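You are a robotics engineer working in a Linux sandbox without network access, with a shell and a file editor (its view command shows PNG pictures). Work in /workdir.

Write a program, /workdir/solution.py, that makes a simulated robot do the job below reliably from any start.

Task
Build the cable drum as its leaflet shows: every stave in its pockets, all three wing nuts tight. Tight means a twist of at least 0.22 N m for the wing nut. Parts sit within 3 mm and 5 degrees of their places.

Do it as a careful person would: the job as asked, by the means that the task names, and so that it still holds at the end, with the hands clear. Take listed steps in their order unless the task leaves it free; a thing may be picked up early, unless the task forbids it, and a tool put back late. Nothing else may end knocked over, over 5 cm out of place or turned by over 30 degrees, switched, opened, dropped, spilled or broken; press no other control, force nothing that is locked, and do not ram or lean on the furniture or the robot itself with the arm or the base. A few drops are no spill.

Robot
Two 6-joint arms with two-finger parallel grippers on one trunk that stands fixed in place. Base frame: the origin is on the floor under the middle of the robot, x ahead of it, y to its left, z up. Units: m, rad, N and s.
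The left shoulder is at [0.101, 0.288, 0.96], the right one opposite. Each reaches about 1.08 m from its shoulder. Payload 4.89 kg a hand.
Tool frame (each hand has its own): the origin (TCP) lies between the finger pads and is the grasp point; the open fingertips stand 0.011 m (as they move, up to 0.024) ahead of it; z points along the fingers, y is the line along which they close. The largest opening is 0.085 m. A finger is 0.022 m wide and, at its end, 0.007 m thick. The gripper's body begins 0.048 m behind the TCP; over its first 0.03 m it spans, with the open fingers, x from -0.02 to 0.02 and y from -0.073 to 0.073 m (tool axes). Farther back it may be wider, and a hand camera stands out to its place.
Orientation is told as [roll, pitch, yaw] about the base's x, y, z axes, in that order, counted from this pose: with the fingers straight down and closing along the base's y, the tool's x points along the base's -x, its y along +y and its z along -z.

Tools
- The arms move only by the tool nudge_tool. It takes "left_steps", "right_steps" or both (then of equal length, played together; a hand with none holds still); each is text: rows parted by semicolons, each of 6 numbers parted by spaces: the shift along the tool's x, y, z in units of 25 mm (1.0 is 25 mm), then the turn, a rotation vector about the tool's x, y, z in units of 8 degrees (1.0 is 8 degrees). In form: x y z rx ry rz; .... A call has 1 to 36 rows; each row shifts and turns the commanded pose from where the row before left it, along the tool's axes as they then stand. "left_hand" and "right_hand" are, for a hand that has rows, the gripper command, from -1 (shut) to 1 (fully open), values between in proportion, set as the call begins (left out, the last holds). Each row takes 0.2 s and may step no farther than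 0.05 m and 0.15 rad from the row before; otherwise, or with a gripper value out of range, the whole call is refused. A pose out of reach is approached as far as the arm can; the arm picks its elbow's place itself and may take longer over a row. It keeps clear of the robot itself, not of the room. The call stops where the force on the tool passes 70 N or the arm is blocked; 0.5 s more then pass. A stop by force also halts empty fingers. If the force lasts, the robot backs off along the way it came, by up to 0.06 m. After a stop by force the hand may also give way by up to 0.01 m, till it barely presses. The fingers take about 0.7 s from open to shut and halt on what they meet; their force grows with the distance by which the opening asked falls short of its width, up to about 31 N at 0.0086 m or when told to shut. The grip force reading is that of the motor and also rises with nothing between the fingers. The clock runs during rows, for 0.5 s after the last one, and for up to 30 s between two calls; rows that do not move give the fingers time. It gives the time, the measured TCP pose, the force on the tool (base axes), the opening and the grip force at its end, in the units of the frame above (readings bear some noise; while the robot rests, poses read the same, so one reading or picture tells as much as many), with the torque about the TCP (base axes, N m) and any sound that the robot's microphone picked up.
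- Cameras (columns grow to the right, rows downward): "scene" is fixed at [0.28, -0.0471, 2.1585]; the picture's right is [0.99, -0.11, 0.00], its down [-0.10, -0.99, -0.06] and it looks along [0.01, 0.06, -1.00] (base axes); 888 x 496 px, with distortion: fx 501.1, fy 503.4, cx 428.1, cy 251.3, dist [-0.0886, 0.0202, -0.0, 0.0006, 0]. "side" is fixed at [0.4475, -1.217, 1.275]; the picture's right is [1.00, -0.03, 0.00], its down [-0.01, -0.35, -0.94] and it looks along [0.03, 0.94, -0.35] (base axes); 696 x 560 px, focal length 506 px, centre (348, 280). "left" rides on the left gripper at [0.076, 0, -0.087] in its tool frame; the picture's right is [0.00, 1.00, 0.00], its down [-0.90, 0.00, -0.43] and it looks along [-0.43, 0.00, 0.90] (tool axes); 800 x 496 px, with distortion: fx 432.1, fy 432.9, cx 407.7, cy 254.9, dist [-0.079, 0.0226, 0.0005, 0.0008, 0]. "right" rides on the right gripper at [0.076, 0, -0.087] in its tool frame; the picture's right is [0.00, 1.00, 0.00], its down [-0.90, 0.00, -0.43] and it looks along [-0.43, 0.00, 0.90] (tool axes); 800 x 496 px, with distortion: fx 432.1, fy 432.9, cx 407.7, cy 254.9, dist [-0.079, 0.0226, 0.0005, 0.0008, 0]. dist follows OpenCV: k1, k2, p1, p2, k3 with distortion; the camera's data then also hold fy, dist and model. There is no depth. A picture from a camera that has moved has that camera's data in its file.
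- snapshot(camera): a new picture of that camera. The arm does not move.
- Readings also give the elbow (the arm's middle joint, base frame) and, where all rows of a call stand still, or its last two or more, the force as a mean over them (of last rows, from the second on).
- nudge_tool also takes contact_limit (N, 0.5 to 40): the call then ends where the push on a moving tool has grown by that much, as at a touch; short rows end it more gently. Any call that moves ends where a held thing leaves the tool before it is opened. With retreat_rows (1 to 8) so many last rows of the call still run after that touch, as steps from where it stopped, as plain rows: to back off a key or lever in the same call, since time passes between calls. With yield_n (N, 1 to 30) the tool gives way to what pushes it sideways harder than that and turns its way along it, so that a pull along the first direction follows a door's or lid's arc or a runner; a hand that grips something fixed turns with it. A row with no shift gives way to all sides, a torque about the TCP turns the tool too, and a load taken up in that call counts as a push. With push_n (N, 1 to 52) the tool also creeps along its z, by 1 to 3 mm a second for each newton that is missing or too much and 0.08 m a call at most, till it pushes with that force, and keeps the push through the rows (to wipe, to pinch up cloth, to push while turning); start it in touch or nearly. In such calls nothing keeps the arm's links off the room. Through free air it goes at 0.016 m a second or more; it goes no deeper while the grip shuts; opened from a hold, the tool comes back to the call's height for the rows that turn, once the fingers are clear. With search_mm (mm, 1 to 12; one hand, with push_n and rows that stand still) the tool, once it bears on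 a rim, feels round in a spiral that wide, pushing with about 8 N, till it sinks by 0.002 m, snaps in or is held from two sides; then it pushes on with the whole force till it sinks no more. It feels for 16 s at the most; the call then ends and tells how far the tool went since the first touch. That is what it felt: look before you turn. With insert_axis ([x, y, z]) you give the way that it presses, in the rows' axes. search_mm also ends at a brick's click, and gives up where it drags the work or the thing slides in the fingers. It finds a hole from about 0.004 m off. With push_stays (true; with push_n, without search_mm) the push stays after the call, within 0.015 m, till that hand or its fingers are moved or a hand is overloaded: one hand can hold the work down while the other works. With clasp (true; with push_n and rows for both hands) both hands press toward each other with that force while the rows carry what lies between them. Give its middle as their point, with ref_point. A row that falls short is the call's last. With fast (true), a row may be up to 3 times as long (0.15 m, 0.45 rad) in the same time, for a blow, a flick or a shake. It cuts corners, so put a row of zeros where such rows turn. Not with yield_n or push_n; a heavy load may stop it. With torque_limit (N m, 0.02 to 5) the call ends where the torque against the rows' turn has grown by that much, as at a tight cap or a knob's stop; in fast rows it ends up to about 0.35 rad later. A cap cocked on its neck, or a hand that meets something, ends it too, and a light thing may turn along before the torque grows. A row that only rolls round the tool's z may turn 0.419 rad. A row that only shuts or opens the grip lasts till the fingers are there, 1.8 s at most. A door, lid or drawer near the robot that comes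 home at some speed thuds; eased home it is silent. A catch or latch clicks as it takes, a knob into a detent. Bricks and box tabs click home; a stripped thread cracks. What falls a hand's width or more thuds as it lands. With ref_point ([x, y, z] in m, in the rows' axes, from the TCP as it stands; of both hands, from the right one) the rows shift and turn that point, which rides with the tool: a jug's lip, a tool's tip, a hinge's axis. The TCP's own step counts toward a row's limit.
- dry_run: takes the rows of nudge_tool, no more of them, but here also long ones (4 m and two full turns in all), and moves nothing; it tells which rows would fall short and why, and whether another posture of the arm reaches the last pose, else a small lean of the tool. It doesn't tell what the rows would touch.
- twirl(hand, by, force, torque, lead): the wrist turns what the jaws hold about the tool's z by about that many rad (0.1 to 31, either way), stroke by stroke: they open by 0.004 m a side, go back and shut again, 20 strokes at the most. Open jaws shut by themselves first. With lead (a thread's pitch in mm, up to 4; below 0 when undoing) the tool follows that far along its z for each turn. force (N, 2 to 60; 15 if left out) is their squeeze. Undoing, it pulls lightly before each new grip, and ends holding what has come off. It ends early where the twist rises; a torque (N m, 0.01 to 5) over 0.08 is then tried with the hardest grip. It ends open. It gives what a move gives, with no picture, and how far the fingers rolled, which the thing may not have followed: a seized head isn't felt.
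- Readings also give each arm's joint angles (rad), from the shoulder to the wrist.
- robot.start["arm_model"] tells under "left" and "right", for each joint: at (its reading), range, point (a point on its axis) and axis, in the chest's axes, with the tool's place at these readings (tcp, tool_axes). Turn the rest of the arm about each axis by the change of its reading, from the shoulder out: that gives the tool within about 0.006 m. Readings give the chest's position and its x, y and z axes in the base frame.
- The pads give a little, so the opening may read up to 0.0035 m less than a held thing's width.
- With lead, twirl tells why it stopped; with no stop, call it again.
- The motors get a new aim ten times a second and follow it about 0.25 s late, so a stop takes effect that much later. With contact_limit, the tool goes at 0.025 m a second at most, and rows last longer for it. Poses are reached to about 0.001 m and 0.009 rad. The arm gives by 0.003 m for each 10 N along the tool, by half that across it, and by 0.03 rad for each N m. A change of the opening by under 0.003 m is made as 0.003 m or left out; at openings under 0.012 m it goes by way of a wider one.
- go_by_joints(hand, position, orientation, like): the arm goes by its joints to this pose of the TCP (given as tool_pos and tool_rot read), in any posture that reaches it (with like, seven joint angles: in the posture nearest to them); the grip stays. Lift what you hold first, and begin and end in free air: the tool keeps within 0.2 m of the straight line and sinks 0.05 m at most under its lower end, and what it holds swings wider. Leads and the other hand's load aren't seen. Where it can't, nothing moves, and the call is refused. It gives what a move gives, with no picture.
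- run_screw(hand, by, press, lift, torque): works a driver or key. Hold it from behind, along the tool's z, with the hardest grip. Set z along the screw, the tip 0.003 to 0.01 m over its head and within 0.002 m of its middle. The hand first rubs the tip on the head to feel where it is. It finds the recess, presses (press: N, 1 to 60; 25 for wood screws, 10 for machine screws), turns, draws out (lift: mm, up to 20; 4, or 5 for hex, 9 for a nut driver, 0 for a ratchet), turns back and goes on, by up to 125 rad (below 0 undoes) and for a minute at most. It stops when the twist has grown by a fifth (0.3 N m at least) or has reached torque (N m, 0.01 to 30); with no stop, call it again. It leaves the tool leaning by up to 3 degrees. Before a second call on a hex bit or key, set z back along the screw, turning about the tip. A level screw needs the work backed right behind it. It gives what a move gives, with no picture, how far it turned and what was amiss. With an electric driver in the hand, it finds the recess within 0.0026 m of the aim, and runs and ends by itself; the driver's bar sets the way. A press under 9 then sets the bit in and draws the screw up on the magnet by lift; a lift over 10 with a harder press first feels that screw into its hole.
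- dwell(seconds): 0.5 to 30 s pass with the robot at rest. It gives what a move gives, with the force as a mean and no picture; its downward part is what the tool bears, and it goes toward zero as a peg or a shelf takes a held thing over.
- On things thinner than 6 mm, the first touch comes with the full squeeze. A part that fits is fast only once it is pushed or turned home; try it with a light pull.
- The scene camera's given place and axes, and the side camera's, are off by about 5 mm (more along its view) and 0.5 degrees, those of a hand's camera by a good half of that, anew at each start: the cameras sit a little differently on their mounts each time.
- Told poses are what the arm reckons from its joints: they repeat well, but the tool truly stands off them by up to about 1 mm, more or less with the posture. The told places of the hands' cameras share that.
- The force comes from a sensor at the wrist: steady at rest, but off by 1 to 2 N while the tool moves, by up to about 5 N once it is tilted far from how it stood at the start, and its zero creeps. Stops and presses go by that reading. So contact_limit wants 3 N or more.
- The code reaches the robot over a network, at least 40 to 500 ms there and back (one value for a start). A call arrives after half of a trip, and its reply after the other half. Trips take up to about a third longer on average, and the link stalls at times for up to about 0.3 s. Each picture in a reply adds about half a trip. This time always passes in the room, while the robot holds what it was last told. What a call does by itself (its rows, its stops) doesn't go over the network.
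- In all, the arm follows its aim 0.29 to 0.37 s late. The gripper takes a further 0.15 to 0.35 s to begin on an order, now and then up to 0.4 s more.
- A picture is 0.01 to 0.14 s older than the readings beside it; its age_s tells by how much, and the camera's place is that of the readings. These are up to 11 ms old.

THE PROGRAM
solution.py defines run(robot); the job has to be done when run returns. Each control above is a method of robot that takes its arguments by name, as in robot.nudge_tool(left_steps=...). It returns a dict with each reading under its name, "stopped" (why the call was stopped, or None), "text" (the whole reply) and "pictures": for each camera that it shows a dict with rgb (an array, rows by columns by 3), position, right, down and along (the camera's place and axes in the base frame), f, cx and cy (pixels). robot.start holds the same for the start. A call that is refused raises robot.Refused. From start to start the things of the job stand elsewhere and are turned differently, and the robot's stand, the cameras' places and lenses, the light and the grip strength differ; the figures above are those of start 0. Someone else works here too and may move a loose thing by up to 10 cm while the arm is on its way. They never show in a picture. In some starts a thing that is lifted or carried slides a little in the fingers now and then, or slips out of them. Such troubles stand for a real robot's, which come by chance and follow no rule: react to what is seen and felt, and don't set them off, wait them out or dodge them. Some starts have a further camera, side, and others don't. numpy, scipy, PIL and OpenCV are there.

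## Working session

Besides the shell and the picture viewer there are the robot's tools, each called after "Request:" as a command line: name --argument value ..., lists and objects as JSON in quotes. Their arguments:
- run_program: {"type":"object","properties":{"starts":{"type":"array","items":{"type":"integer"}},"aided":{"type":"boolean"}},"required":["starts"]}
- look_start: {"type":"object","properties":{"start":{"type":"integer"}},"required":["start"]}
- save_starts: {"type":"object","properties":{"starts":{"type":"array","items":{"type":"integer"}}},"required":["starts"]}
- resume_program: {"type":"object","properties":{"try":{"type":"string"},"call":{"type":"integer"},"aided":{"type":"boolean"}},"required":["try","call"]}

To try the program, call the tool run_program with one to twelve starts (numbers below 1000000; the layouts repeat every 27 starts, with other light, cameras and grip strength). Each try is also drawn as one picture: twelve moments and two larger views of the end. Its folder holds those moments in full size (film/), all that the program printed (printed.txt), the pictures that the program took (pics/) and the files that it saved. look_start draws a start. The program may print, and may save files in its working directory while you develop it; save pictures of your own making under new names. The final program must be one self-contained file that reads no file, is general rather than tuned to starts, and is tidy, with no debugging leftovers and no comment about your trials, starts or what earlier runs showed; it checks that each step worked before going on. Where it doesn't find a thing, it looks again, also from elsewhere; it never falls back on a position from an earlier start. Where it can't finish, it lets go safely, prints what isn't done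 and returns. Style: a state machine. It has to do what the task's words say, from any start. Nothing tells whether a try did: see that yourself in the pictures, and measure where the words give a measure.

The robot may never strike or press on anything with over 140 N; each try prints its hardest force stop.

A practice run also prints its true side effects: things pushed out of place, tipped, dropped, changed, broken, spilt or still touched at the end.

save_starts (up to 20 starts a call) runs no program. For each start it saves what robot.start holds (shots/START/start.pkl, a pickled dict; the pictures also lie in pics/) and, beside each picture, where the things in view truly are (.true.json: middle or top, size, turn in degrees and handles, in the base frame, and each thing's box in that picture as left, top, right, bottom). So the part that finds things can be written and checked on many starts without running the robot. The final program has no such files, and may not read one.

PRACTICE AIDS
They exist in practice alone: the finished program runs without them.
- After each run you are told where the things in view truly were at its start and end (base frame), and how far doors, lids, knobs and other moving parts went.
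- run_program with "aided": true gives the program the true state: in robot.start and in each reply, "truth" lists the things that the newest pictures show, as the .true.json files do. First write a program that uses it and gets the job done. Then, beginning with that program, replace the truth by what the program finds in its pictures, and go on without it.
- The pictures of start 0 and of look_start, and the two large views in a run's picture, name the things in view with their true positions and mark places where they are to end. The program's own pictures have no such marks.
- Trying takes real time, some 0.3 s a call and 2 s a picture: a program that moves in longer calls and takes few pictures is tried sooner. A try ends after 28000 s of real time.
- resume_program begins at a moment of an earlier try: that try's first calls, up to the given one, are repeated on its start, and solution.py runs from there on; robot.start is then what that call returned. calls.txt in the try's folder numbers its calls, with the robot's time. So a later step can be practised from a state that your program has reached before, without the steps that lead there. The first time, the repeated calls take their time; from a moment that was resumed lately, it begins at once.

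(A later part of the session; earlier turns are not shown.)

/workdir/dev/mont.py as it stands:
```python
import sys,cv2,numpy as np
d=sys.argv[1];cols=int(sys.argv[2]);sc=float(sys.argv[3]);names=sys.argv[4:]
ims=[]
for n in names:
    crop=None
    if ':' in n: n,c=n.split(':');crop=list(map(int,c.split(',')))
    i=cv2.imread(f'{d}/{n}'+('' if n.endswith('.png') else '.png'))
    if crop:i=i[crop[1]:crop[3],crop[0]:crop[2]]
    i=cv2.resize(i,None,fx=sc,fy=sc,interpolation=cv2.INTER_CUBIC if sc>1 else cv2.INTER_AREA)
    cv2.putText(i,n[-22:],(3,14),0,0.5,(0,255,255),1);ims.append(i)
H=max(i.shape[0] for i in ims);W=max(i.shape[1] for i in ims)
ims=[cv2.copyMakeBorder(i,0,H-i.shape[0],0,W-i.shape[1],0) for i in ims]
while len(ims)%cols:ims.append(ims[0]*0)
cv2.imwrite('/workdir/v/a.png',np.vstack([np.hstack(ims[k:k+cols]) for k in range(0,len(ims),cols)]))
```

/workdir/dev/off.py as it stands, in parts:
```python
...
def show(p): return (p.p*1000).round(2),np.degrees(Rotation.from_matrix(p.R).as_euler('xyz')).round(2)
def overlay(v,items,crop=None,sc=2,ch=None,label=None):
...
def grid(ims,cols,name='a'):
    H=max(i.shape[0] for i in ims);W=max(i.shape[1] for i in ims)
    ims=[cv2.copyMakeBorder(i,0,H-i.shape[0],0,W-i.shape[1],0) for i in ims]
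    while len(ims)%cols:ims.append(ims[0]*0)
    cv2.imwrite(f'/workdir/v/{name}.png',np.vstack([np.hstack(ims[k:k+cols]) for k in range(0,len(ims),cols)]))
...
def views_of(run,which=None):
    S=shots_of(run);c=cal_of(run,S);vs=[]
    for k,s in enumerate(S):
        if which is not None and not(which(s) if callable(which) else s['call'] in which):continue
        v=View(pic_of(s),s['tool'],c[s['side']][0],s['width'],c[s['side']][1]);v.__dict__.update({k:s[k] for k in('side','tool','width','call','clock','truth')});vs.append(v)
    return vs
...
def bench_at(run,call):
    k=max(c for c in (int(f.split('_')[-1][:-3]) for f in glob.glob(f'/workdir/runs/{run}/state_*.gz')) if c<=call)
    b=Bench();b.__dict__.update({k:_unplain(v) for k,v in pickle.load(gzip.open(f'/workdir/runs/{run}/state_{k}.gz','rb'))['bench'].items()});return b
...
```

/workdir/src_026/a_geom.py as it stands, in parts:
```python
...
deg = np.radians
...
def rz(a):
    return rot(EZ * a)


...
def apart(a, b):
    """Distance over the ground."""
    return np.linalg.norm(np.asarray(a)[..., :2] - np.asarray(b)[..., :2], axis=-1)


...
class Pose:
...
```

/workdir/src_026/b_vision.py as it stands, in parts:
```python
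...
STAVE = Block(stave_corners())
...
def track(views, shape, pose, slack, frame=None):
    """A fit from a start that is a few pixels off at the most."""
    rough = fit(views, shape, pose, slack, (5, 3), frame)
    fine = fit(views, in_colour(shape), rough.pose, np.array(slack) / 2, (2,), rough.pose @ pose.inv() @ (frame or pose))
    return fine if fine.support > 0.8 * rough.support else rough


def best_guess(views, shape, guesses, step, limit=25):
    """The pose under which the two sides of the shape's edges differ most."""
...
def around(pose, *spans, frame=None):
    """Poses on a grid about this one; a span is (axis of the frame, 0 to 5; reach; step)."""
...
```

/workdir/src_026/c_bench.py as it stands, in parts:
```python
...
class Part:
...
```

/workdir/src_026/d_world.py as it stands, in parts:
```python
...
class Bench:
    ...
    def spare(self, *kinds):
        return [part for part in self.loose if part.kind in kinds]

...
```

Request:
resume_program --try "026_start131" --call 292

```text
start 131: the program ran to its end; ended at 1558 s after 343 calls; force stops 0; side effects: none; picture: runs/027_start131/film.png
truly, at the start (base frame, m): bolted drum flange middle [0.777, -0.063, 0.806], turned -1.0 degrees; bushed drum flange middle [0.81, -0.355, 0.783], turned -90.0 degrees; drum stave middle [0.82, 0.163, 0.796], turned -90.0 degrees; drum stave middle [0.82, 0.235, 0.796], turned -90.0 degrees; drum stave middle [0.82, 0.307, 0.796], turned -90.0 degrees; drum stave middle [0.875, 0.163, 0.796], turned -90.0 degrees; drum stave middle [0.875, 0.235, 0.796], turned -90.0 degrees; drum stave middle [0.875, 0.307, 0.796], turned -90.0 degrees; drum stave middle [0.93, 0.163, 0.796], turned -90.0 degrees; drum stave middle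 [0.93, 0.235, 0.796], turned -90.0 degrees; drum stave middle [0.93, 0.307, 0.796], turned -90.0 degrees; thick washer middle [0.944, 0.036, 0.744], turned 62.0 degrees; thick washer middle [1.021, 0.003, 0.744], turned -161.0 degrees; thick washer middle [0.767, 0.103, 0.744], turned -58.0 degrees; wing nut middle [0.657, 0.216, 0.748], turned -145.0 degrees; wing nut middle [0.691, 0.329, 0.748], turned -107.0 degrees
truly, at the end (base frame, m): bolted drum flange middle [0.747, -0.003, 0.806], turned 55.0 degrees; bushed drum flange middle [0.81, -0.355, 0.783], turned -90.0 degrees; drum stave middle [0.809, -0.045, 0.797], turned -124.0 degrees; drum stave middle [0.767, -0.075, 0.797], turned 16.0 degrees; drum stave middle [0.679, -0.034, 0.797], turned -65.0 degrees; drum stave middle [0.822, 0.005, 0.797], turned -85.0 degrees; drum stave middle [0.754, 0.073, 0.797], turned 175.0 degrees; drum stave middle [0.715, -0.071, 0.797], turned -25.0 degrees; drum stave middle [0.8, 0.051, 0.797], turned -45.0 degrees; drum stave middle [0.674, 0.017, 0.797], turned -105.0 degrees; drum stave middle [0.704, 0.059, 0.797], turned -144.0 degrees; thick washer middle [0.706, 0.266, 0.744], turned 73.0 degrees; thick washer middle [0.691, -0.221, 0.744], turned -169.0 degrees; thick washer middle [0.724, 0.206, 0.744], turned 18.0 degrees; wing nut middle [0.657, 0.216, 0.748], turned -145.0 degrees; wing nut middle [0.691, 0.329, 0.748], turned -107.0 degrees
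[154] PICK: the stave is not where it was
[204] PICK: the stave is not where it was
[264] STAGE: the stave is not where it was
t 1557.5 real 1426
```

```bash
cd /workdir; grep -v "^  " runs/027_start131/debug.txt | cut -c1-230; grep -A14 "PUSH" runs/027_start131/debug.txt | cut -c1-200 | head -60
```

```text
[0] SURVEY t 603.5 real 0
[48] PICK t 736.3 real 213 left stave [824.5  -9.2 796.5] [   0.     0.  -147.6] grasp [834.6  -2.7 854.5] [-180.    -7.  -147.6] 0.012 goal [744.  104.  789.5] [   0.    0. -135.]
[53] STAGE t 773.0 real 241
[61] PUSH t 784.9 real 258 left [853.5 -20.7 796.7] [180.   35.  103.7] [831.3  12.6 796.7] [180.   35.  103.7]
[67] SURVEY t 801.4 real 276
[85] PICK t 831.4 real 338 right stave [858.2 -33.7 761.2] [89.4 -1.3 31.8] grasp [831.6   8.3 779.8] [-178.4  -35.   -59.1] 0.046 goal [ 668.  -270.   789.5] [180.   0. -90.]
[91] STAGE t 866.8 real 381
[99] MOVE_BASE t 881.9 real 410 right [-0.0251  0.0436  0.124 ] [ 0.748  -0.002   0.7545]
[106] SURVEY t 898.6 real 431
[151] PICK t 1021.6 real 661 left stave [721.3 173.6 753.2] [  83.7    2.  -170.7] grasp [719.4 181.9 769.6] [-177.2  -45.   -82.7] 0.046 goal [744.  202.  789.5] [ 0.  0. 90.]
!! [154] PICK: the stave is not where it was
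[154] RECOVER t 1061.1 real 697
[155] SURVEY t 1063.2 real 699
[201] PICK t 1193.7 real 936 left stave [721.6 173.7 753. ] [-83.9  -1.9   9.2] grasp [719.7 182.  769.5] [-177.3  -45.   -82.7] 0.046 goal [744.  202.  789.5] [  0.   0. -90.]
!! [204] PICK: the stave is not where it was
[204] RECOVER t 1233.0 real 966
[205] SURVEY t 1235.1 real 967
[251] PICK t 1357.0 real 1165 left stave [721.5 173.7 753.1] [  83.9    2.  -170.8] grasp [719.8 180.2 770.6] [177.5  35.   97.8] 0.046 goal [744.  202.  789.5] [  0.    0.  -67.5]
[256] STAGE t 1398.8 real 1200
!! [264] STAGE: the stave is not where it was
[264] RECOVER t 1410.9 real 1219
[265] SURVEY t 1412.9 real 1220
[283] PICK t 1441.0 real 1269 left stave [785.5 181.9 762.7] [69.7  0.9 91.3] grasp [789.1 182.3 780.4] [-179.  -20. -179.] 0.046 goal [762.  260.  789.5] [ 0.  0. 90.]
[289] STAGE t 1466.0 real 1294
[297] PICK t 1477.5 real 1311 left stave [761.5 260.4 790.4] [ 0.   0.  89.8] grasp [761.5 260.4 840.4] [180.    0.   89.8] 0.012
[303] SET_STAVE t 1490.2 real 1326
[310] PICK t 1503.9 real 1343 right stave [ 668.5 -269.5  790. ] [ 0.1 -0.2 89.2] grasp [ 668.6 -269.6  840. ] [179.9   0.2 -90.8] 0.012
[319] SET_STAVE t 1521.8 real 1361
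[327] SURVEY t 1536.2 real 1384
[61] PUSH t 784.9 real 258 left [853.5 -20.7 796.7] [180.   35.  103.7] [831.3  12.6 796.7] [180.   35.  103.7]
     [64] feel False off [ 0.6  0.  -0.3] F [-0.1, -0.2, 0.4] w 0.0 load 
     [65] feel True off [0.4 0.2 4.3] F [-0.1, 0.1, 0.9] w 0.0 load 
[67] SURVEY t 801.4 real 276
     [85] drum [864.7 -72.3 754.5] [ 0.   0.  22.6]
     [85] track fit_nut d [ 0.1 -0.8  0. ] ang 0.1 sup 0.74 20
     [85] track fit_nut d [ 0.8 -0.1  0. ] ang 2.8 sup 0.73 19
     [85] track fit_nut d [0. 0. 0.] ang 0.0 sup 0.00 0
     [85] track fit_nut d [-0.4 -2.3  0. ] ang 3.1 sup 0.31 4
     [85] track fit_nut d [-1.9 -0.6  0. ] ang 1.0 sup 0.57 12
     [85] track fit_nut d [0. 0. 0.] ang 0.0 sup 0.00 0
     [85] track fit_nut d [-0.4  3.2  0. ] ang 7.6 sup 0.52 12
     [85] track fit_nut d [-1.7  3.2  0. ] ang 2.6 sup 0.45 9
     [85] track fit_nut d [0. 0. 0.] ang 0.0 sup 0.00 0
     [85] track fit_nut d [-0.3  0.9  0. ] ang 8.3 sup 0.70 16
```

View /workdir/runs/027_start131/film.png

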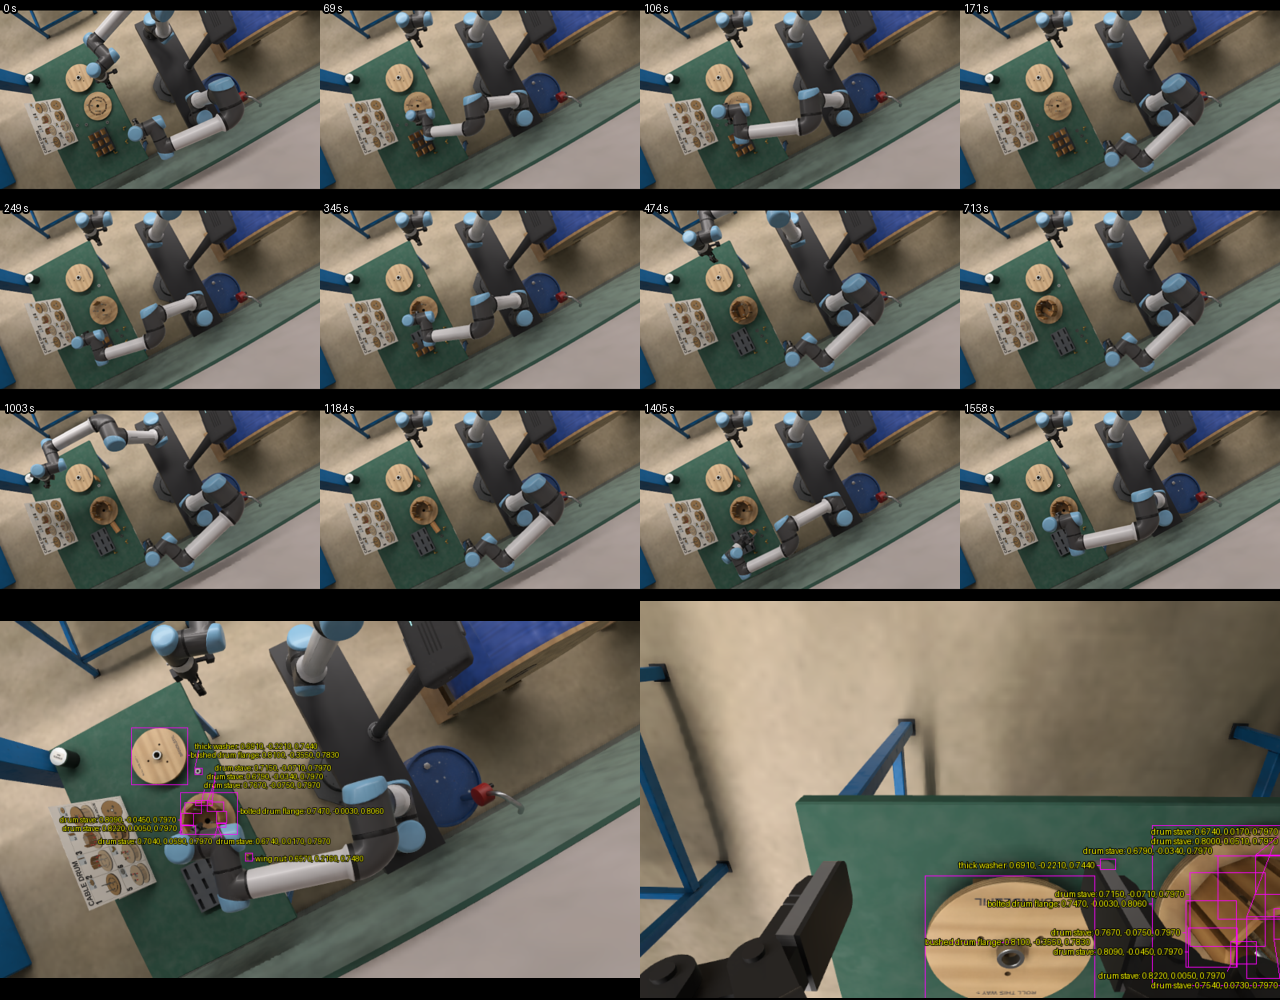

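```bash
cd /workdir && grep -B3 "not where it was" runs/027_start131/debug.txt | cut -c1-200; sed -n '/^\[251\] PICK/,/^\[265\] SURVEY/p' runs/027_start131/debug.txt | cut -c1-200;  ls runs/027_start131/pics/*.png | xargs -n1 basename | sed 's/.png//' | tr '\n' ' '
```

```text
        staves 2 {0, 3, 4, 5, 6, 7, 8} False set() set() set() set()
[151] PICK t 1021.6 real 661 left stave [721.3 173.6 753.2] [  83.7    2.  -170.7] grasp [719.4 181.9 769.6] [-177.2  -45.   -82.7] 0.046 goal [744.  202.  789.5] [ 0.  0. 90.]
     [154] track refit d [ 0.1 -0.3 -0.7] ang 0.1 sup 0.43 31
!! [154] PICK: the stave is not where it was
--
        staves 2 {0, 3, 4, 5, 6, 7, 8} False set() set() set() set()
[201] PICK t 1193.7 real 936 left stave [721.6 173.7 753. ] [-83.9  -1.9   9.2] grasp [719.7 182.  769.5] [-177.3  -45.   -82.7] 0.046 goal [744.  202.  789.5] [  0.   0. -90.]
     [204] track refit d [-0.3 -0.3 -0.6] ang 0.1 sup 0.39 28
!! [204] PICK: the stave is not where it was
--
     [258] held [ 4.8  0.1 18.3] [-131.3   -0.   -89.8]
     [260] feel True off [ 0.  -0.  16.9] F [0.5, 1.9, 1.0] w 0.0461 load [744.  202.  798.4]
     [264] track refit d [ 0.3 -0.3 -0.1] ang 1.5 sup 0.10 10
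!! [264] STAGE: the stave is not where it was
[251] PICK t 1357.0 real 1165 left stave [721.5 173.7 753.1] [  83.9    2.  -170.8] grasp [719.8 180.2 770.6] [177.5  35.   97.8] 0.046 goal [744.  202.  789.5] [  0.    0.  -67.5]
     [253] track refit d [-0.2 -0.6 -0.9] ang 0.0 sup 0.93 102
     [253] refit stave moved [-0.2  0.4 -0.9] to [721.3 174.1 752.2] [  83.9    2.  -170.7]
     [254] feel False off [ 0.2 -0.4  0.1] F [0.4, 0.1, 0.7] w 0.0579 load 
[256] STAGE t 1398.8 real 1200
     [258] track check_load d [ 0.1  0.1 -0.2] ang 0.3 sup 0.83 100
     [258] held [ 4.8  0.1 18.3] [-131.3   -0.   -89.8]
     [260] feel True off [ 0.  -0.  16.9] F [0.5, 1.9, 1.0] w 0.0461 load [744.  202.  798.4]
     [264] track refit d [ 0.3 -0.3 -0.1] ang 1.5 sup 0.10 10
!! [264] STAGE: the stave is not where it was
[264] RECOVER t 1410.9 real 1219
[265] SURVEY t 1412.9 real 1220
334_right 336_right 338_right 342_left 344_left 346_left 348_left 355_right 357_right 359_right 361_right 364_left 366_left 368_left 370_left 374_right 376_right 379_left 381_left 383_left 386_left 391_left 397_left 407_right 409_right 411_right 413_right 416_left 418_left 420_left 422_left 426_right 431_right 437_right 447_right 449_right 451_right 454_left 456_left 458_left 460_left 463_right 465_right 468_right 470_right 473_left 475_left 477_left 479_left 483_right 485_right 488_left 490_left 492_left 496_left 500_right 502_right 504_right 506_right 509_left 511_left 513_left 515_left 519_right 521_right 523_right 526_left 528_left 530_left 532_left 535_right 537_right 541_left 543_left 545_left 548_left 552_right 554_right 557_right 560_left 562_left 564_left 566_left 569_right 571_right 573_right 575_right 578_left 580_left 582_left 584_left 588_right 590_right 593_left 595_left 597_left 599_left 604_left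 611_left 615_right 617_right 619_right 621_right 624_left 626_left 628_left 630_left 632_left 638_left 644_left 648_left 653_left 661_right 669_right 678_right 680_right 682_right 685_left 687_left 689_left 692_left 
```

```bash
cd /workdir && python3 dev/mont.py runs/027_start131/pics 3 0.65 383_left 391_left 397_left 426_right 496_left 599_left 604_left 611_left 638_left; sed -n '/^\[106\] SURVEY/,/^\[151\] PICK/p' runs/027_start131/debug.txt | grep -v "track\|drum \[" | cut -c1-200 | tail -14
```

```text
        staves 2 {0, 3, 4, 5, 6, 7, 8} False set() set() set() set()
     [151] UPDATE 20 z 739.5 
        base [747.2  -3.4 754.5] [ 0.   0.  25.5] 
        cover [ 810.1 -355.8  782.4] [0. 0. 0.] 
        rack [875.6 234.7 739.5] [ 0.  0. 90.] 
        stave [ 668.5 -269.6  790.1] [ 0.5 -0.3 89.8] 
        stave [721.3 173.6 753.2] [  83.7    2.  -170.7] 
        washer [ 690.3 -222.   743.5] [0. 0. 0.] 
        nut [822.  365.8 748.1] [ 90.    0.  -40.4] 
        washer [706.2 266.  743.5] [0. 0. 0.] 
        nut [692.2 327.6 746.7] [ 119.     0.  -107.3] 
        nut [657.8 215.8 748.1] [  90.     0.  -145.5] 
        staves 2 {0, 3, 4, 5, 6, 7, 8} False set() set() set() set()
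[151] PICK t 1021.6 real 661 left stave [721.3 173.6 753.2] [  83.7    2.  -170.7] grasp [719.4 181.9 769.6] [-177.2  -45.   -82.7] 0.046 goal [744.  202.  789.5] [ 0.  0. 90.]
```

View /workdir/v/a.png

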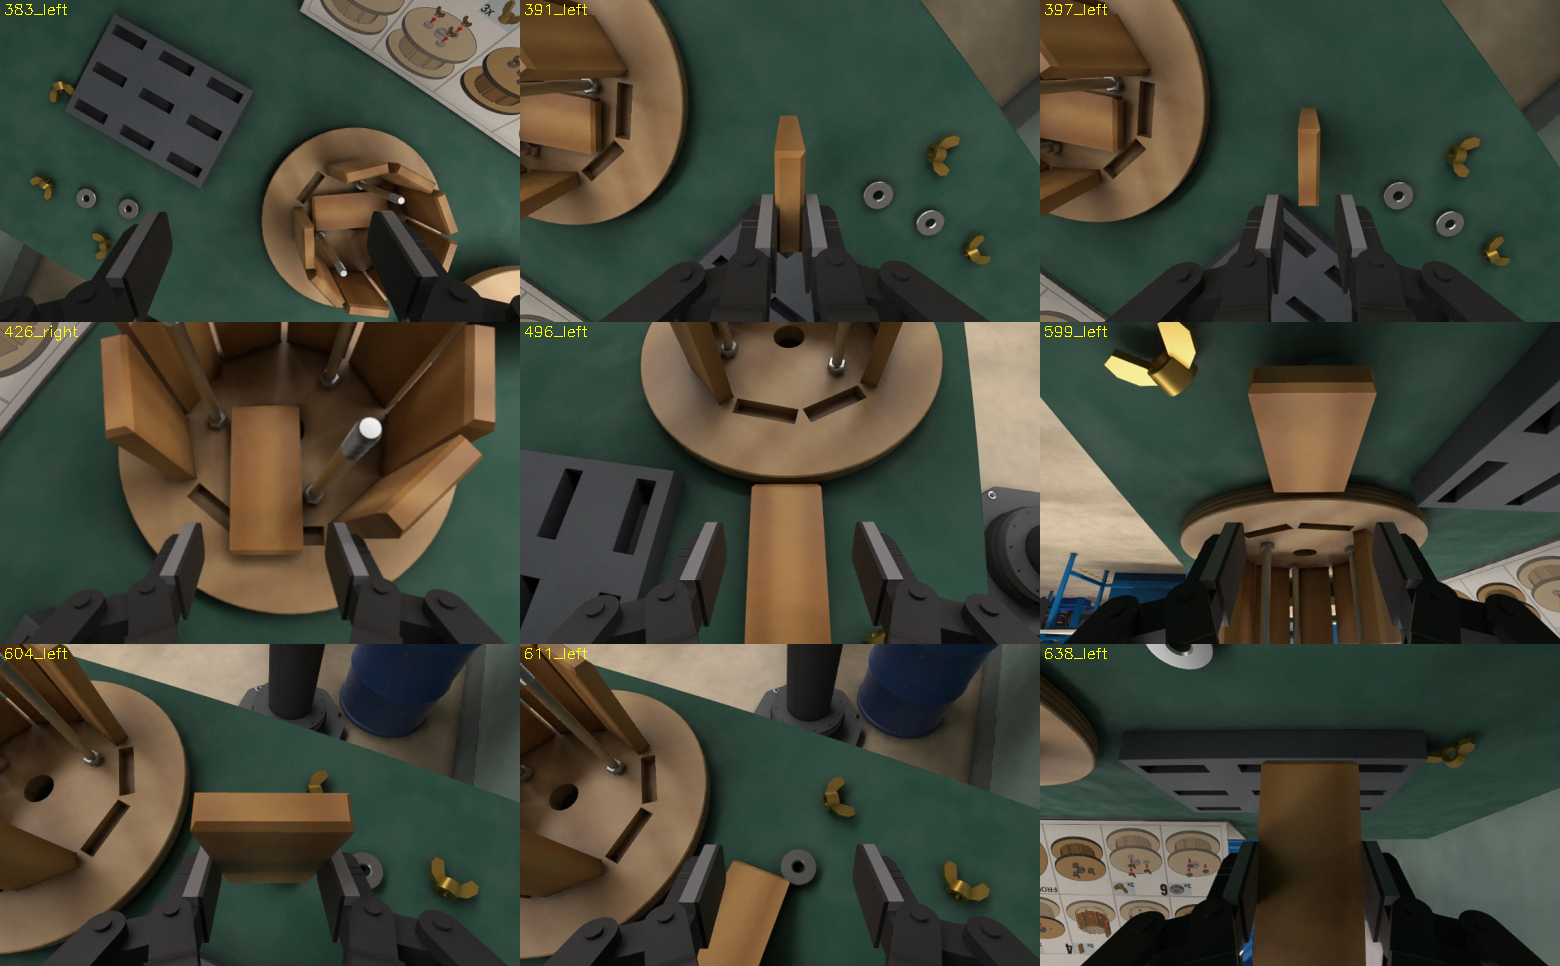

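```bash
cd /workdir && grep -n "STAVE\b" src/c_bench.py src/b_vision.py | head; sed -n '/^class Shape/,/^def /p' src/b_vision.py | head -120; sed -n '/^def fit(/,/^def [a-z_]*(.*):$/p' src/b_vision.py | head -80
```

```text
src/c_bench.py:330:        fits = [(value, fit(views, STAVE, pose, [0.002] * 3 + [0.04] * 3, (3, 2))) for value, pose in distinct[:8]]
src/b_vision.py:202:STAVE = Block(stave_corners())
def fit(views, shape, pose, slack, reaches=(6, 3, 2), frame=None):
    """Move the shape onto the edges seen. slack: how far it may shift and turn along the frame's axes (0: not)."""
    slack = np.array(slack, float)
    free = np.eye(6)[slack > 0] * slack[slack > 0, None]
    x = np.zeros(len(free))
    frame = frame or pose
    within = frame.inv() @ pose

    def posed(x):
        return frame.nudged(x @ free) @ within

    def misses(x):
        now = posed(x)
        return np.concatenate([((v.project(now(p)) - q) * n).sum(1) for v, (p, q, n, _) in zip(views, seen)])

    for reach in reaches:
        seen = [seek(v, shape, posed(x), reach) for v in views]
        for scale in (reach / 2, reach / 3, reach / 4, reach / 4):
            r = misses(x)
            J = np.array([(misses(x + 1e-3 * e) - r) * 1e3 for e in np.eye(len(x))]).T
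            weight = 0.5 / (1 + (r / scale) ** 2)
            x = x - np.linalg.solve(J.T @ (J * weight[:, None]) + np.eye(len(x)), J.T @ (r * weight) + x)
    count = int((np.abs(misses(x)) < 0.9).sum())
    return Fit(posed(x), count / max(1, sum(s[3] for s in seen)), count)


def best_fit(fits):
```

```bash
cd /workdir && sed -n 1,290p src/b_vision.py
```

```text
# ---------------------------------------------------------------- pictures
MAT = np.array([0.63, 1.0, 0.83])               # colour of the bench mat once a camera's cast is taken out
CHANNELS = {"red": (1, 0, 0),                   # wood against the mat and against holes
            "bare": (1, -MAT[0], 0),            # anything but the mat
            "warm": (0.5, 0.5, -(1 + MAT[0]) / (2 * MAT[2])),       # wood and brass against the mat
            "brass": (0.3, 0.3, -1)}            # brass and staves against the flanges


class View:
    """One picture of a hand camera, with the camera's pose in the base frame."""

    def __init__(self, picture, tool=Pose(), mount=CAMERA, width=OPEN, balance=(1, 1, 1)):
        self.rgb = cv2.GaussianBlur(picture["rgb"] * np.array(balance, np.float32), (0, 0), 0.7)
        self.focal = np.array([picture["f"], picture.get("fy", picture["f"])], float)
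        self.centre = np.array([picture["cx"], picture["cy"]], float)
        self.dist = np.array(picture.get("dist", np.zeros(5)), float)
        self.tool, self.camera = tool, tool @ mount
        self.images = {name: self.rgb @ np.array(weights, np.float32) for name, weights in CHANNELS.items()}
        light = cv2.GaussianBlur(self.rgb.max(2), (0, 0), 0.8) + 6
        bare, warm = (cv2.GaussianBlur(self.images[name], (0, 0), 0.8) / light for name in ("bare", "warm"))
        red, _, blue = cv2.split(cv2.GaussianBlur(self.rgb, (0, 0), 0.8))
        amber = np.clip(14 * (0.52 - blue / (red + 1)), -1, 1)      # staves and nuts are more amber than the flanges
        masks = {"is_warm": warm > 0.2, "is_grey": (bare > 0.13) & (warm <= 0.2), "is_mat": (bare <= 0.13) & (warm <= 0.2),
                 "is_amber": (warm > 0.2) & (amber > 0.3), "is_wood": (warm > 0.2) & (amber <= 0.3)}
        self.images.update({name: mask.astype(np.float32) for name, mask in masks.items()}, colour=self.rgb, amber=amber,
                           steel=100 * self.rgb.min(2) / (light + 2))
        self.shown = 1 - self.fill([tool(s) for s in finger_solids(width)], 1)
        self.shown[:3], self.shown[-3:], self.shown[:, :3], self.shown[:, -3:] = 0, 0, 0, 0

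    def project(self, points):
        q = (np.asarray(points) - self.camera.p) @ self.camera.R
        depth = np.maximum(q[..., 2], 1e-3)
        x, y = np.clip(q[..., 0] / depth, -3, 3), np.clip(q[..., 1] / depth, -3, 3)
        r = x * x + y * y
        k1, k2, p1, p2, k3 = self.dist
        gain = 1 + r * (k1 + r * (k2 + r * k3))
        return np.stack([x * gain + 2 * p1 * x * y + p2 * (r + 2 * x * x),
                         y * gain + p1 * (r + 2 * y * y) + 2 * p2 * x * y], -1) * self.focal + self.centre

    @staticmethod
    def sample(image, pixels):
        grid = np.asarray(pixels, np.float32)
        flat = grid.reshape(-1, grid.shape[-2], 2)
        values = cv2.remap(image, flat[..., 0], flat[..., 1], cv2.INTER_LINEAR, borderValue=0)
        return values.reshape(grid.shape[:-1] + image.shape[2:])

    def fill(self, solids, grow):
        """Mask of convex solids, given by their corners in the base frame."""
        mask = np.zeros(self.rgb.shape[:2], np.uint8)
        for corners in solids:
            hull = cv2.convexHull(np.round(self.project(corners) * 8).astype(np.int32))
            cv2.fillConvexPoly(mask, hull, 1, shift=3)
        return cv2.dilate(mask, np.ones((2 * grow + 1,) * 2, np.uint8)).astype(np.float32)

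    def behind(self, solids, grow=2):
        """The same view without what these solids hide."""
        view = copy.copy(self)
        view.shown = self.shown * (1 - self.fill(solids, grow))
        return view


def gather(views, points, *names):
    """The mean of each named image at these points over the views that show them, and how many views do."""
    sums = np.zeros((len(names) + 1,) + np.shape(points)[:-1], np.float32)
    for view in views:
        pixels = view.project(points)
        shown = view.sample(view.shown, pixels) > 0.99
        sums += np.array([view.sample(view.images[name], pixels) for name in names] + [shown]) * shown
    return (*(sums[:-1] / np.maximum(sums[-1], 1)), sums[-1])


def share(views, points, name):
    """The mean of an image over the points of each set, as far as they are shown."""
    values, count = gather(views, points, name)
    return (values * count).sum(-1) / np.maximum(count.sum(-1), 1)


# ---------------------------------------------------------------- shapes
def line(a, b, count, bright, margin=0.08):
    """Points of an edge, each with the edge's direction and the way to its brighter side."""
    a, b = np.array(a, float), np.array(b, float)
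    return np.array([[a + (b - a) * t, unit(b - a), bright] for t in np.linspace(margin, 1 - margin, count)])


def circle(centre, radius, count, bright):
    return np.array([[centre + e * radius, np.cross(EZ, e), bright * e] for e in ring(count)])


def rectangle(pose, half_x, half_y, counts, bright):
    edges = []
    for s in (1, -1):
        edges.append(line(pose((-half_x, s * half_y, 0)), pose((half_x, s * half_y, 0)), counts[0], s * bright * pose.R[:, 1]))
        edges.append(line(pose((s * half_x, -half_y, 0)), pose((s * half_x, half_y, 0)), counts[1], s * bright * pose.R[:, 0], 0.25))
    return np.concatenate(edges)


class Drawing:
    """A part known by fixed edges, which show in one channel."""

    def __init__(self, channel, edges):
        self.channel, self.fixed = channel, np.concatenate(edges)

    def edges(self, view, pose):
        return self.fixed


class Outline:
    """A part known by the outline of a few convex pieces."""

    def __init__(self, channel, pieces):
        self.channel, self.pieces = channel, pieces

    def edges(self, view, pose):
        eye = pose.inv()(view.camera.p)
        flats = [view.project(pose(p)).astype(np.float32) for p in self.pieces]
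        orders = [cv2.convexHull(f, returnPoints=False).ravel() for f in flats]
        found = []
        for k, (piece, flat, order) in enumerate(zip(self.pieces, flats, orders)):
            others = [f[o] for j, (f, o) in enumerate(zip(flats, orders)) if j != k]
            for i, j in zip(order, np.roll(order, -1)):
                count = int(min(16, np.ceil(np.linalg.norm(flat[j] - flat[i]) / 4 - 0.3)))
                if count < 1:
                    continue
                along = unit(piece[j] - piece[i])
                inward = unit(np.cross(along, piece[i] - eye))
                inward *= np.sign(inward @ (piece.mean(0) - piece[i]))
                for t in (np.arange(count) + 0.5) / count:
                    pixel = tuple(map(float, flat[i] + (flat[j] - flat[i]) * t))
                    if all(cv2.pointPolygonTest(o, pixel, True) < -2 for o in others):
                        found.append([piece[i] + (piece[j] - piece[i]) * t, along, inward])
        return np.array(found).reshape(-1, 3, 3)


class Block:
    """A convex part known by all the edges that face the camera."""

    def __init__(self, corners):
        hull = ConvexHull(corners)
        self.channel = "colour"
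        self.creases = [(*corners[np.intersect1d(hull.simplices[i], hull.simplices[j])], hull.equations[[i, j]])
                        for i, near in enumerate(hull.neighbors) for j in near
                        if i < j and hull.equations[i, :3] @ hull.equations[j, :3] < 0.999]

    def edges(self, view, pose):
        eye, found = pose.inv()(view.camera.p), [np.zeros((0, 3, 3))]
        for a, b, planes in self.creases:
            count = int(min(12, np.linalg.norm(np.subtract(*view.project(pose([a, b])))) / 4))
            if count > 2 and (planes @ np.r_[eye, 1] > 0.001).any():
                found.append(line(a, b, count, unit(np.cross(b - a, a - eye))))
        return np.concatenate(found)


def finger_edges():
    """The light strip on each open finger and the far edges of its pad, in the tool frame."""
    half, tip, root = 0.0426, 0.011, -0.0265
    edges = []
    for s in (1, -1):
        inner, outer = s * (half + 0.00144), s * (half + 0.0065)
        edges += [line((FINGER_HALF, inner, root), (FINGER_HALF, inner, tip - 0.002), 14, s * EY),
                  line((FINGER_HALF, outer, root), (FINGER_HALF, outer, tip - 0.002), 14, -s * EY),
                  line((FINGER_HALF, inner, root), (FINGER_HALF, outer, root), 7, EZ, 0.2),
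                  line((-FINGER_HALF, s * half, root), (-FINGER_HALF, s * half, tip - 0.002), 14, EX),
                  line((-0.008, s * half, tip), (0.008, s * half, tip), 7, EZ)]
    return edges


def nut_pieces():
    """Origin in the middle of the base, z up the bore, x along the wings."""
    wing = np.array([[7.1, 3.0], [14.9, 7.4], [19.0, 14.3], [18.1, 20.1], [12.2, 21.2], [5.2, 10.0]]) / 1000
    hub = np.r_[ring(16) * 0.0086, ring(16) * 0.0072 + EZ * 0.0102]
    return [hub] + [np.array([[s * u, v, h] for u, h in wing for v in (-0.0022, 0.0022)]) for s in (1, -1)]


def stave_corners():
    """Origin in the middle, x along the width, y through the thickness, z along the length."""
    w, t, h = STAVE_W / 2, STAVE_T / 2, STAVE_L / 2
    return np.r_[box((-w, w), (-t, t), (BEVEL_L - h, h - BEVEL_L)), box((BEVEL - w, w - BEVEL), (BEVEL - t, t - BEVEL), (-h, h))]


PIECES = {"stave": [stave_corners()], "nut": nut_pieces(), "washer": [cylinder(WASHER_R, 0, WASHER_T)],
          "cover": [cylinder(FLANGE_R, -FLANGE_T, 0, n=48), cylinder(BUSH_R, 0, BUSH_H)],
          "base": [cylinder(FLANGE_R, -FLANGE_T, 0, n=48)] + [cylinder(BOLT_R, 0, BOLT_H, b, 8) for b in BOLTS],
          "rack": [box((-RACK_HALF[0], RACK_HALF[0]), (-RACK_HALF[1], RACK_HALF[1]), (0, RACK_H))]}

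FINGERS = Drawing("colour", finger_edges())
RIM = Drawing("red", [circle(ORIGIN, FLANGE_R, 90, -1)])
POCKET_RING = Drawing("red", [rectangle(p.at_height(0), POCKET_L / 2, POCKET_W / 2, (8, 3), 1) for p in POCKETS])
BASE = Drawing("red", [RIM.fixed, POCKET_RING.fixed, circle(ORIGIN, AXLE_R, 20, 1)])
COVER = Drawing("red", [RIM.fixed] + [circle(b, HOLE_R, 20, 1) for b in BOLTS])
BOLT_END = Outline("steel", [np.r_[cylinder(BOLT_R, 0, BOLT_OUT - 0.003), ring(24) * TIP_R + EZ * BOLT_OUT]])
BOLT_ENDS = Outline("steel", [BOLT_END.pieces[0] + b + EZ * COVER_H for b in BOLTS])
RACK = Outline("bare", PIECES["rack"])
RACKED = Drawing("red", [rectangle(s.raised(STAVE_L / 2), (STAVE_W - BEVEL) / 2, (STAVE_T - BEVEL) / 2, (6, 2), -1) for s in SLOTS]
                 + [rectangle(s.at_height(RACK_H), POCKET_L / 2, POCKET_W / 2, (6, 2), 1) for s in SLOTS])
WASHER = Drawing("steel", [circle(EZ * WASHER_T, WASHER_R - 0.0002, 48, -1), circle(EZ * WASHER_T, WASHER_BORE, 20, 1)])
# On edge, a washer's faces mirror the ground and only the top of its rim shows.
WASHER_ON_EDGE = Drawing("steel", [[[e * WASHER_R + EZ * z, np.cross(EZ, e), bright * EZ] for e in ring(48) if e[1] > 0.6]
                                   for z, bright in ((0, 1), (WASHER_T, -1))])
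NUT = Outline("brass", PIECES["nut"])
STAVE = Block(stave_corners())


# ---------------------------------------------------------------- fitting shapes to pictures
def seek(view, shape, pose, reach):
    """Look across each of the shape's edges for the strongest step in the picture."""
    edges = shape.edges(view, pose)
    if len(edges):
        edges = edges[view.sample(view.shown, view.project(pose(edges[:, 0]))) > 0.99]
    if not len(edges):
        return np.zeros((0, 3)), np.zeros((0, 2)), np.zeros((0, 2)), 0
    pixels = view.project(pose(edges[:, 0]))
    along = unit(view.project(pose(edges[:, 0] + 1e-4 * edges[:, 1])) - pixels)
    normal = along[:, ::-1] * (1, -1)
    side = ((view.project(pose(edges[:, 0] + 1e-4 * edges[:, 2])) - pixels) * normal).sum(1)
    normal[side < 0] *= -1
    steps = np.arange(-reach - 1.5, reach + 1.6, 0.5)
    lines = pixels[:, None] + steps[None, :, None] * normal[:, None]
    profile = np.mean([view.sample(view.images[shape.channel], lines + k * along[:, None]) for k in (-1.2, 0, 1.2)], axis=0)
    slope = profile[:, 2:] - profile[:, :-2]
    if slope.ndim == 3:
        slope = np.linalg.norm(slope, axis=2)
    rows, peak = np.arange(len(slope)), slope[:, 1:-1].argmax(1) + 1
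    before, top, after = slope[rows, peak - 1], slope[rows, peak], slope[rows, peak + 1]
    offset = steps[peak + 1] + 0.25 * (before - after) / np.minimum(before - 2 * top + after, -1e-6)
    good = (top > 2.5) & (top >= before) & (top >= after)
    return edges[good, 0], (pixels + normal * offset[:, None])[good], normal[good], len(edges)


Fit = namedtuple("Fit", "pose support count")
ON_PLANE = np.array([0.004, 0.004, 0, 0, 0, 0.05])


def fit(views, shape, pose, slack, reaches=(6, 3, 2), frame=None):
    """Move the shape onto the edges seen. slack: how far it may shift and turn along the frame's axes (0: not)."""
    slack = np.array(slack, float)
    free = np.eye(6)[slack > 0] * slack[slack > 0, None]
    x = np.zeros(len(free))
    frame = frame or pose
    within = frame.inv() @ pose

    def posed(x):
        return frame.nudged(x @ free) @ within

    def misses(x):
        now = posed(x)
        return np.concatenate([((v.project(now(p)) - q) * n).sum(1) for v, (p, q, n, _) in zip(views, seen)])

    for reach in reaches:
        seen = [seek(v, shape, posed(x), reach) for v in views]
        for scale in (reach / 2, reach / 3, reach / 4, reach / 4):
            r = misses(x)
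            J = np.array([(misses(x + 1e-3 * e) - r) * 1e3 for e in np.eye(len(x))]).T
            weight = 0.5 / (1 + (r / scale) ** 2)
            x = x - np.linalg.solve(J.T @ (J * weight[:, None]) + np.eye(len(x)), J.T @ (r * weight) + x)
    count = int((np.abs(misses(x)) < 0.9).sum())
    return Fit(posed(x), count / max(1, sum(s[3] for s in seen)), count)


def best_fit(fits):
    return max(fits, key=lambda f: f.count * f.support)


def in_colour(shape):
    """The same shape, sought by any step in colour: sharper, but only for a close start."""
    shape = copy.copy(shape)
    shape.channel = "colour"
    return shape


def track(views, shape, pose, slack, frame=None):
    """A fit from a start that is a few pixels off at the most."""
    rough = fit(views, shape, pose, slack, (5, 3), frame)
    fine = fit(views, in_colour(shape), rough.pose, np.array(slack) / 2, (2,), rough.pose @ pose.inv() @ (frame or pose))
    return fine if fine.support > 0.8 * rough.support else rough


def best_guess(views, shape, guesses, step, limit=25):
    """The pose under which the two sides of the shape's edges differ most."""
    frames = np.array([np.r_[g.R.T, [g.p]] for g in guesses])
    score = np.zeros(len(guesses))
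    for view in views:
        edges = shape.edges(view, guesses[len(guesses) // 2])
        if len(edges):
            sides = [view.project(np.c_[edges[:, 0] + s * edges[:, 2], np.ones(len(edges))] @ frames) for s in (step, -step)]
            bright, dark = (view.sample(view.images[shape.channel], pixels) for pixels in sides)
            contrast = np.linalg.norm(bright - dark, axis=2) if bright.ndim == 3 else bright - dark
            shown = np.minimum(*(view.sample(view.shown, pixels) for pixels in sides)) > 0.99
            score += (np.clip(contrast, -limit / 4, limit) * shown).sum(1)
```

```bash
cd /workdir && export OMP_NUM_THREADS=1 && cat > /tmp/r1.py <<'E'
exec(open('/workdir/dev/off.py').read())
run='027_start131'
vs=views_of(run,[154,204,253,264,88]);print([v.call for v in vs])
ims=[]
for v in vs:
    b=bench_at(run,v.call);part=min(b.spare('stave'),key=lambda p:apart(p.middle,v.tool.p))
    if v.call==264: part=Part('stave',Pose((0.744,0.202,0.7895),rz(deg(-67.5))))
    frame=Pose(part.middle)
    guess=best_guess([v],STAVE,around(part.pose,(0,0.007,0.001),(1,0.007,0.001),frame=frame),0.001)
    for slack in [(0.004,0.004,0.001,0,0,0.05),(0.004,0.004,0.001,0.02,0.02,0.05)]:
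        f=track([v],STAVE,guess,slack,frame);print(v.call,slack,show(f.pose),f.support,f.count)
    ims.append(overlay(v,[(STAVE,f.pose)],crop=(250,100,550,496),sc=1.5,label=v.call))
grid(ims,4)
E
python3 /tmp/r1.py
```

```text
[88, 154, 204, 253, 264]
88 (0.004, 0.004, 0.001, 0, 0, 0.05) (array([858.01, -33.71, 760.07]), array([89.42, -1.32, 32.2 ])) 0.8611111111111112 62
88 (0.004, 0.004, 0.001, 0.02, 0.02, 0.05) (array([858.01, -33.72, 760.46]), array([90.32, -1.22, 32.22])) 0.8611111111111112 62
154 (0.004, 0.004, 0.001, 0, 0, 0.05) (array([722.39, 167.27, 752.49]), array([  83.68,    1.99, -170.8 ])) 0.4305555555555556 31
154 (0.004, 0.004, 0.001, 0.02, 0.02, 0.05) (array([722.42, 167.13, 752.46]), array([  83.39,    2.09, -170.8 ])) 0.4305555555555556 31
204 (0.004, 0.004, 0.001, 0, 0, 0.05) (array([722.3 , 167.39, 752.4 ]), array([-83.86,  -1.94,   9.32])) 0.3888888888888889 28
204 (0.004, 0.004, 0.001, 0.02, 0.02, 0.05) (array([722.38, 166.98, 752.38]), array([-83.41,  -2.1 ,   9.29])) 0.3888888888888889 28
253 (0.004, 0.004, 0.001, 0, 0, 0.05) (array([721.29, 174.07, 752.2 ]), array([  83.91,    2.01, -170.74])) 0.9272727272727272 102
253 (0.004, 0.004, 0.001, 0.02, 0.02, 0.05) (array([721.25, 174.18, 752.19]), array([  83.73,    1.56, -170.7 ])) 0.9727272727272728 107
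264 (0.004, 0.004, 0.001, 0, 0, 0.05) (array([750.01, 197.6 , 789.34]), array([  0.  ,   0.  , -65.87])) 0.12371134020618557 12
264 (0.004, 0.004, 0.001, 0.02, 0.02, 0.05) (array([749.92, 197.3 , 789.45]), array([ -0.62,  -0.34, -64.51])) 0.15625 15
```

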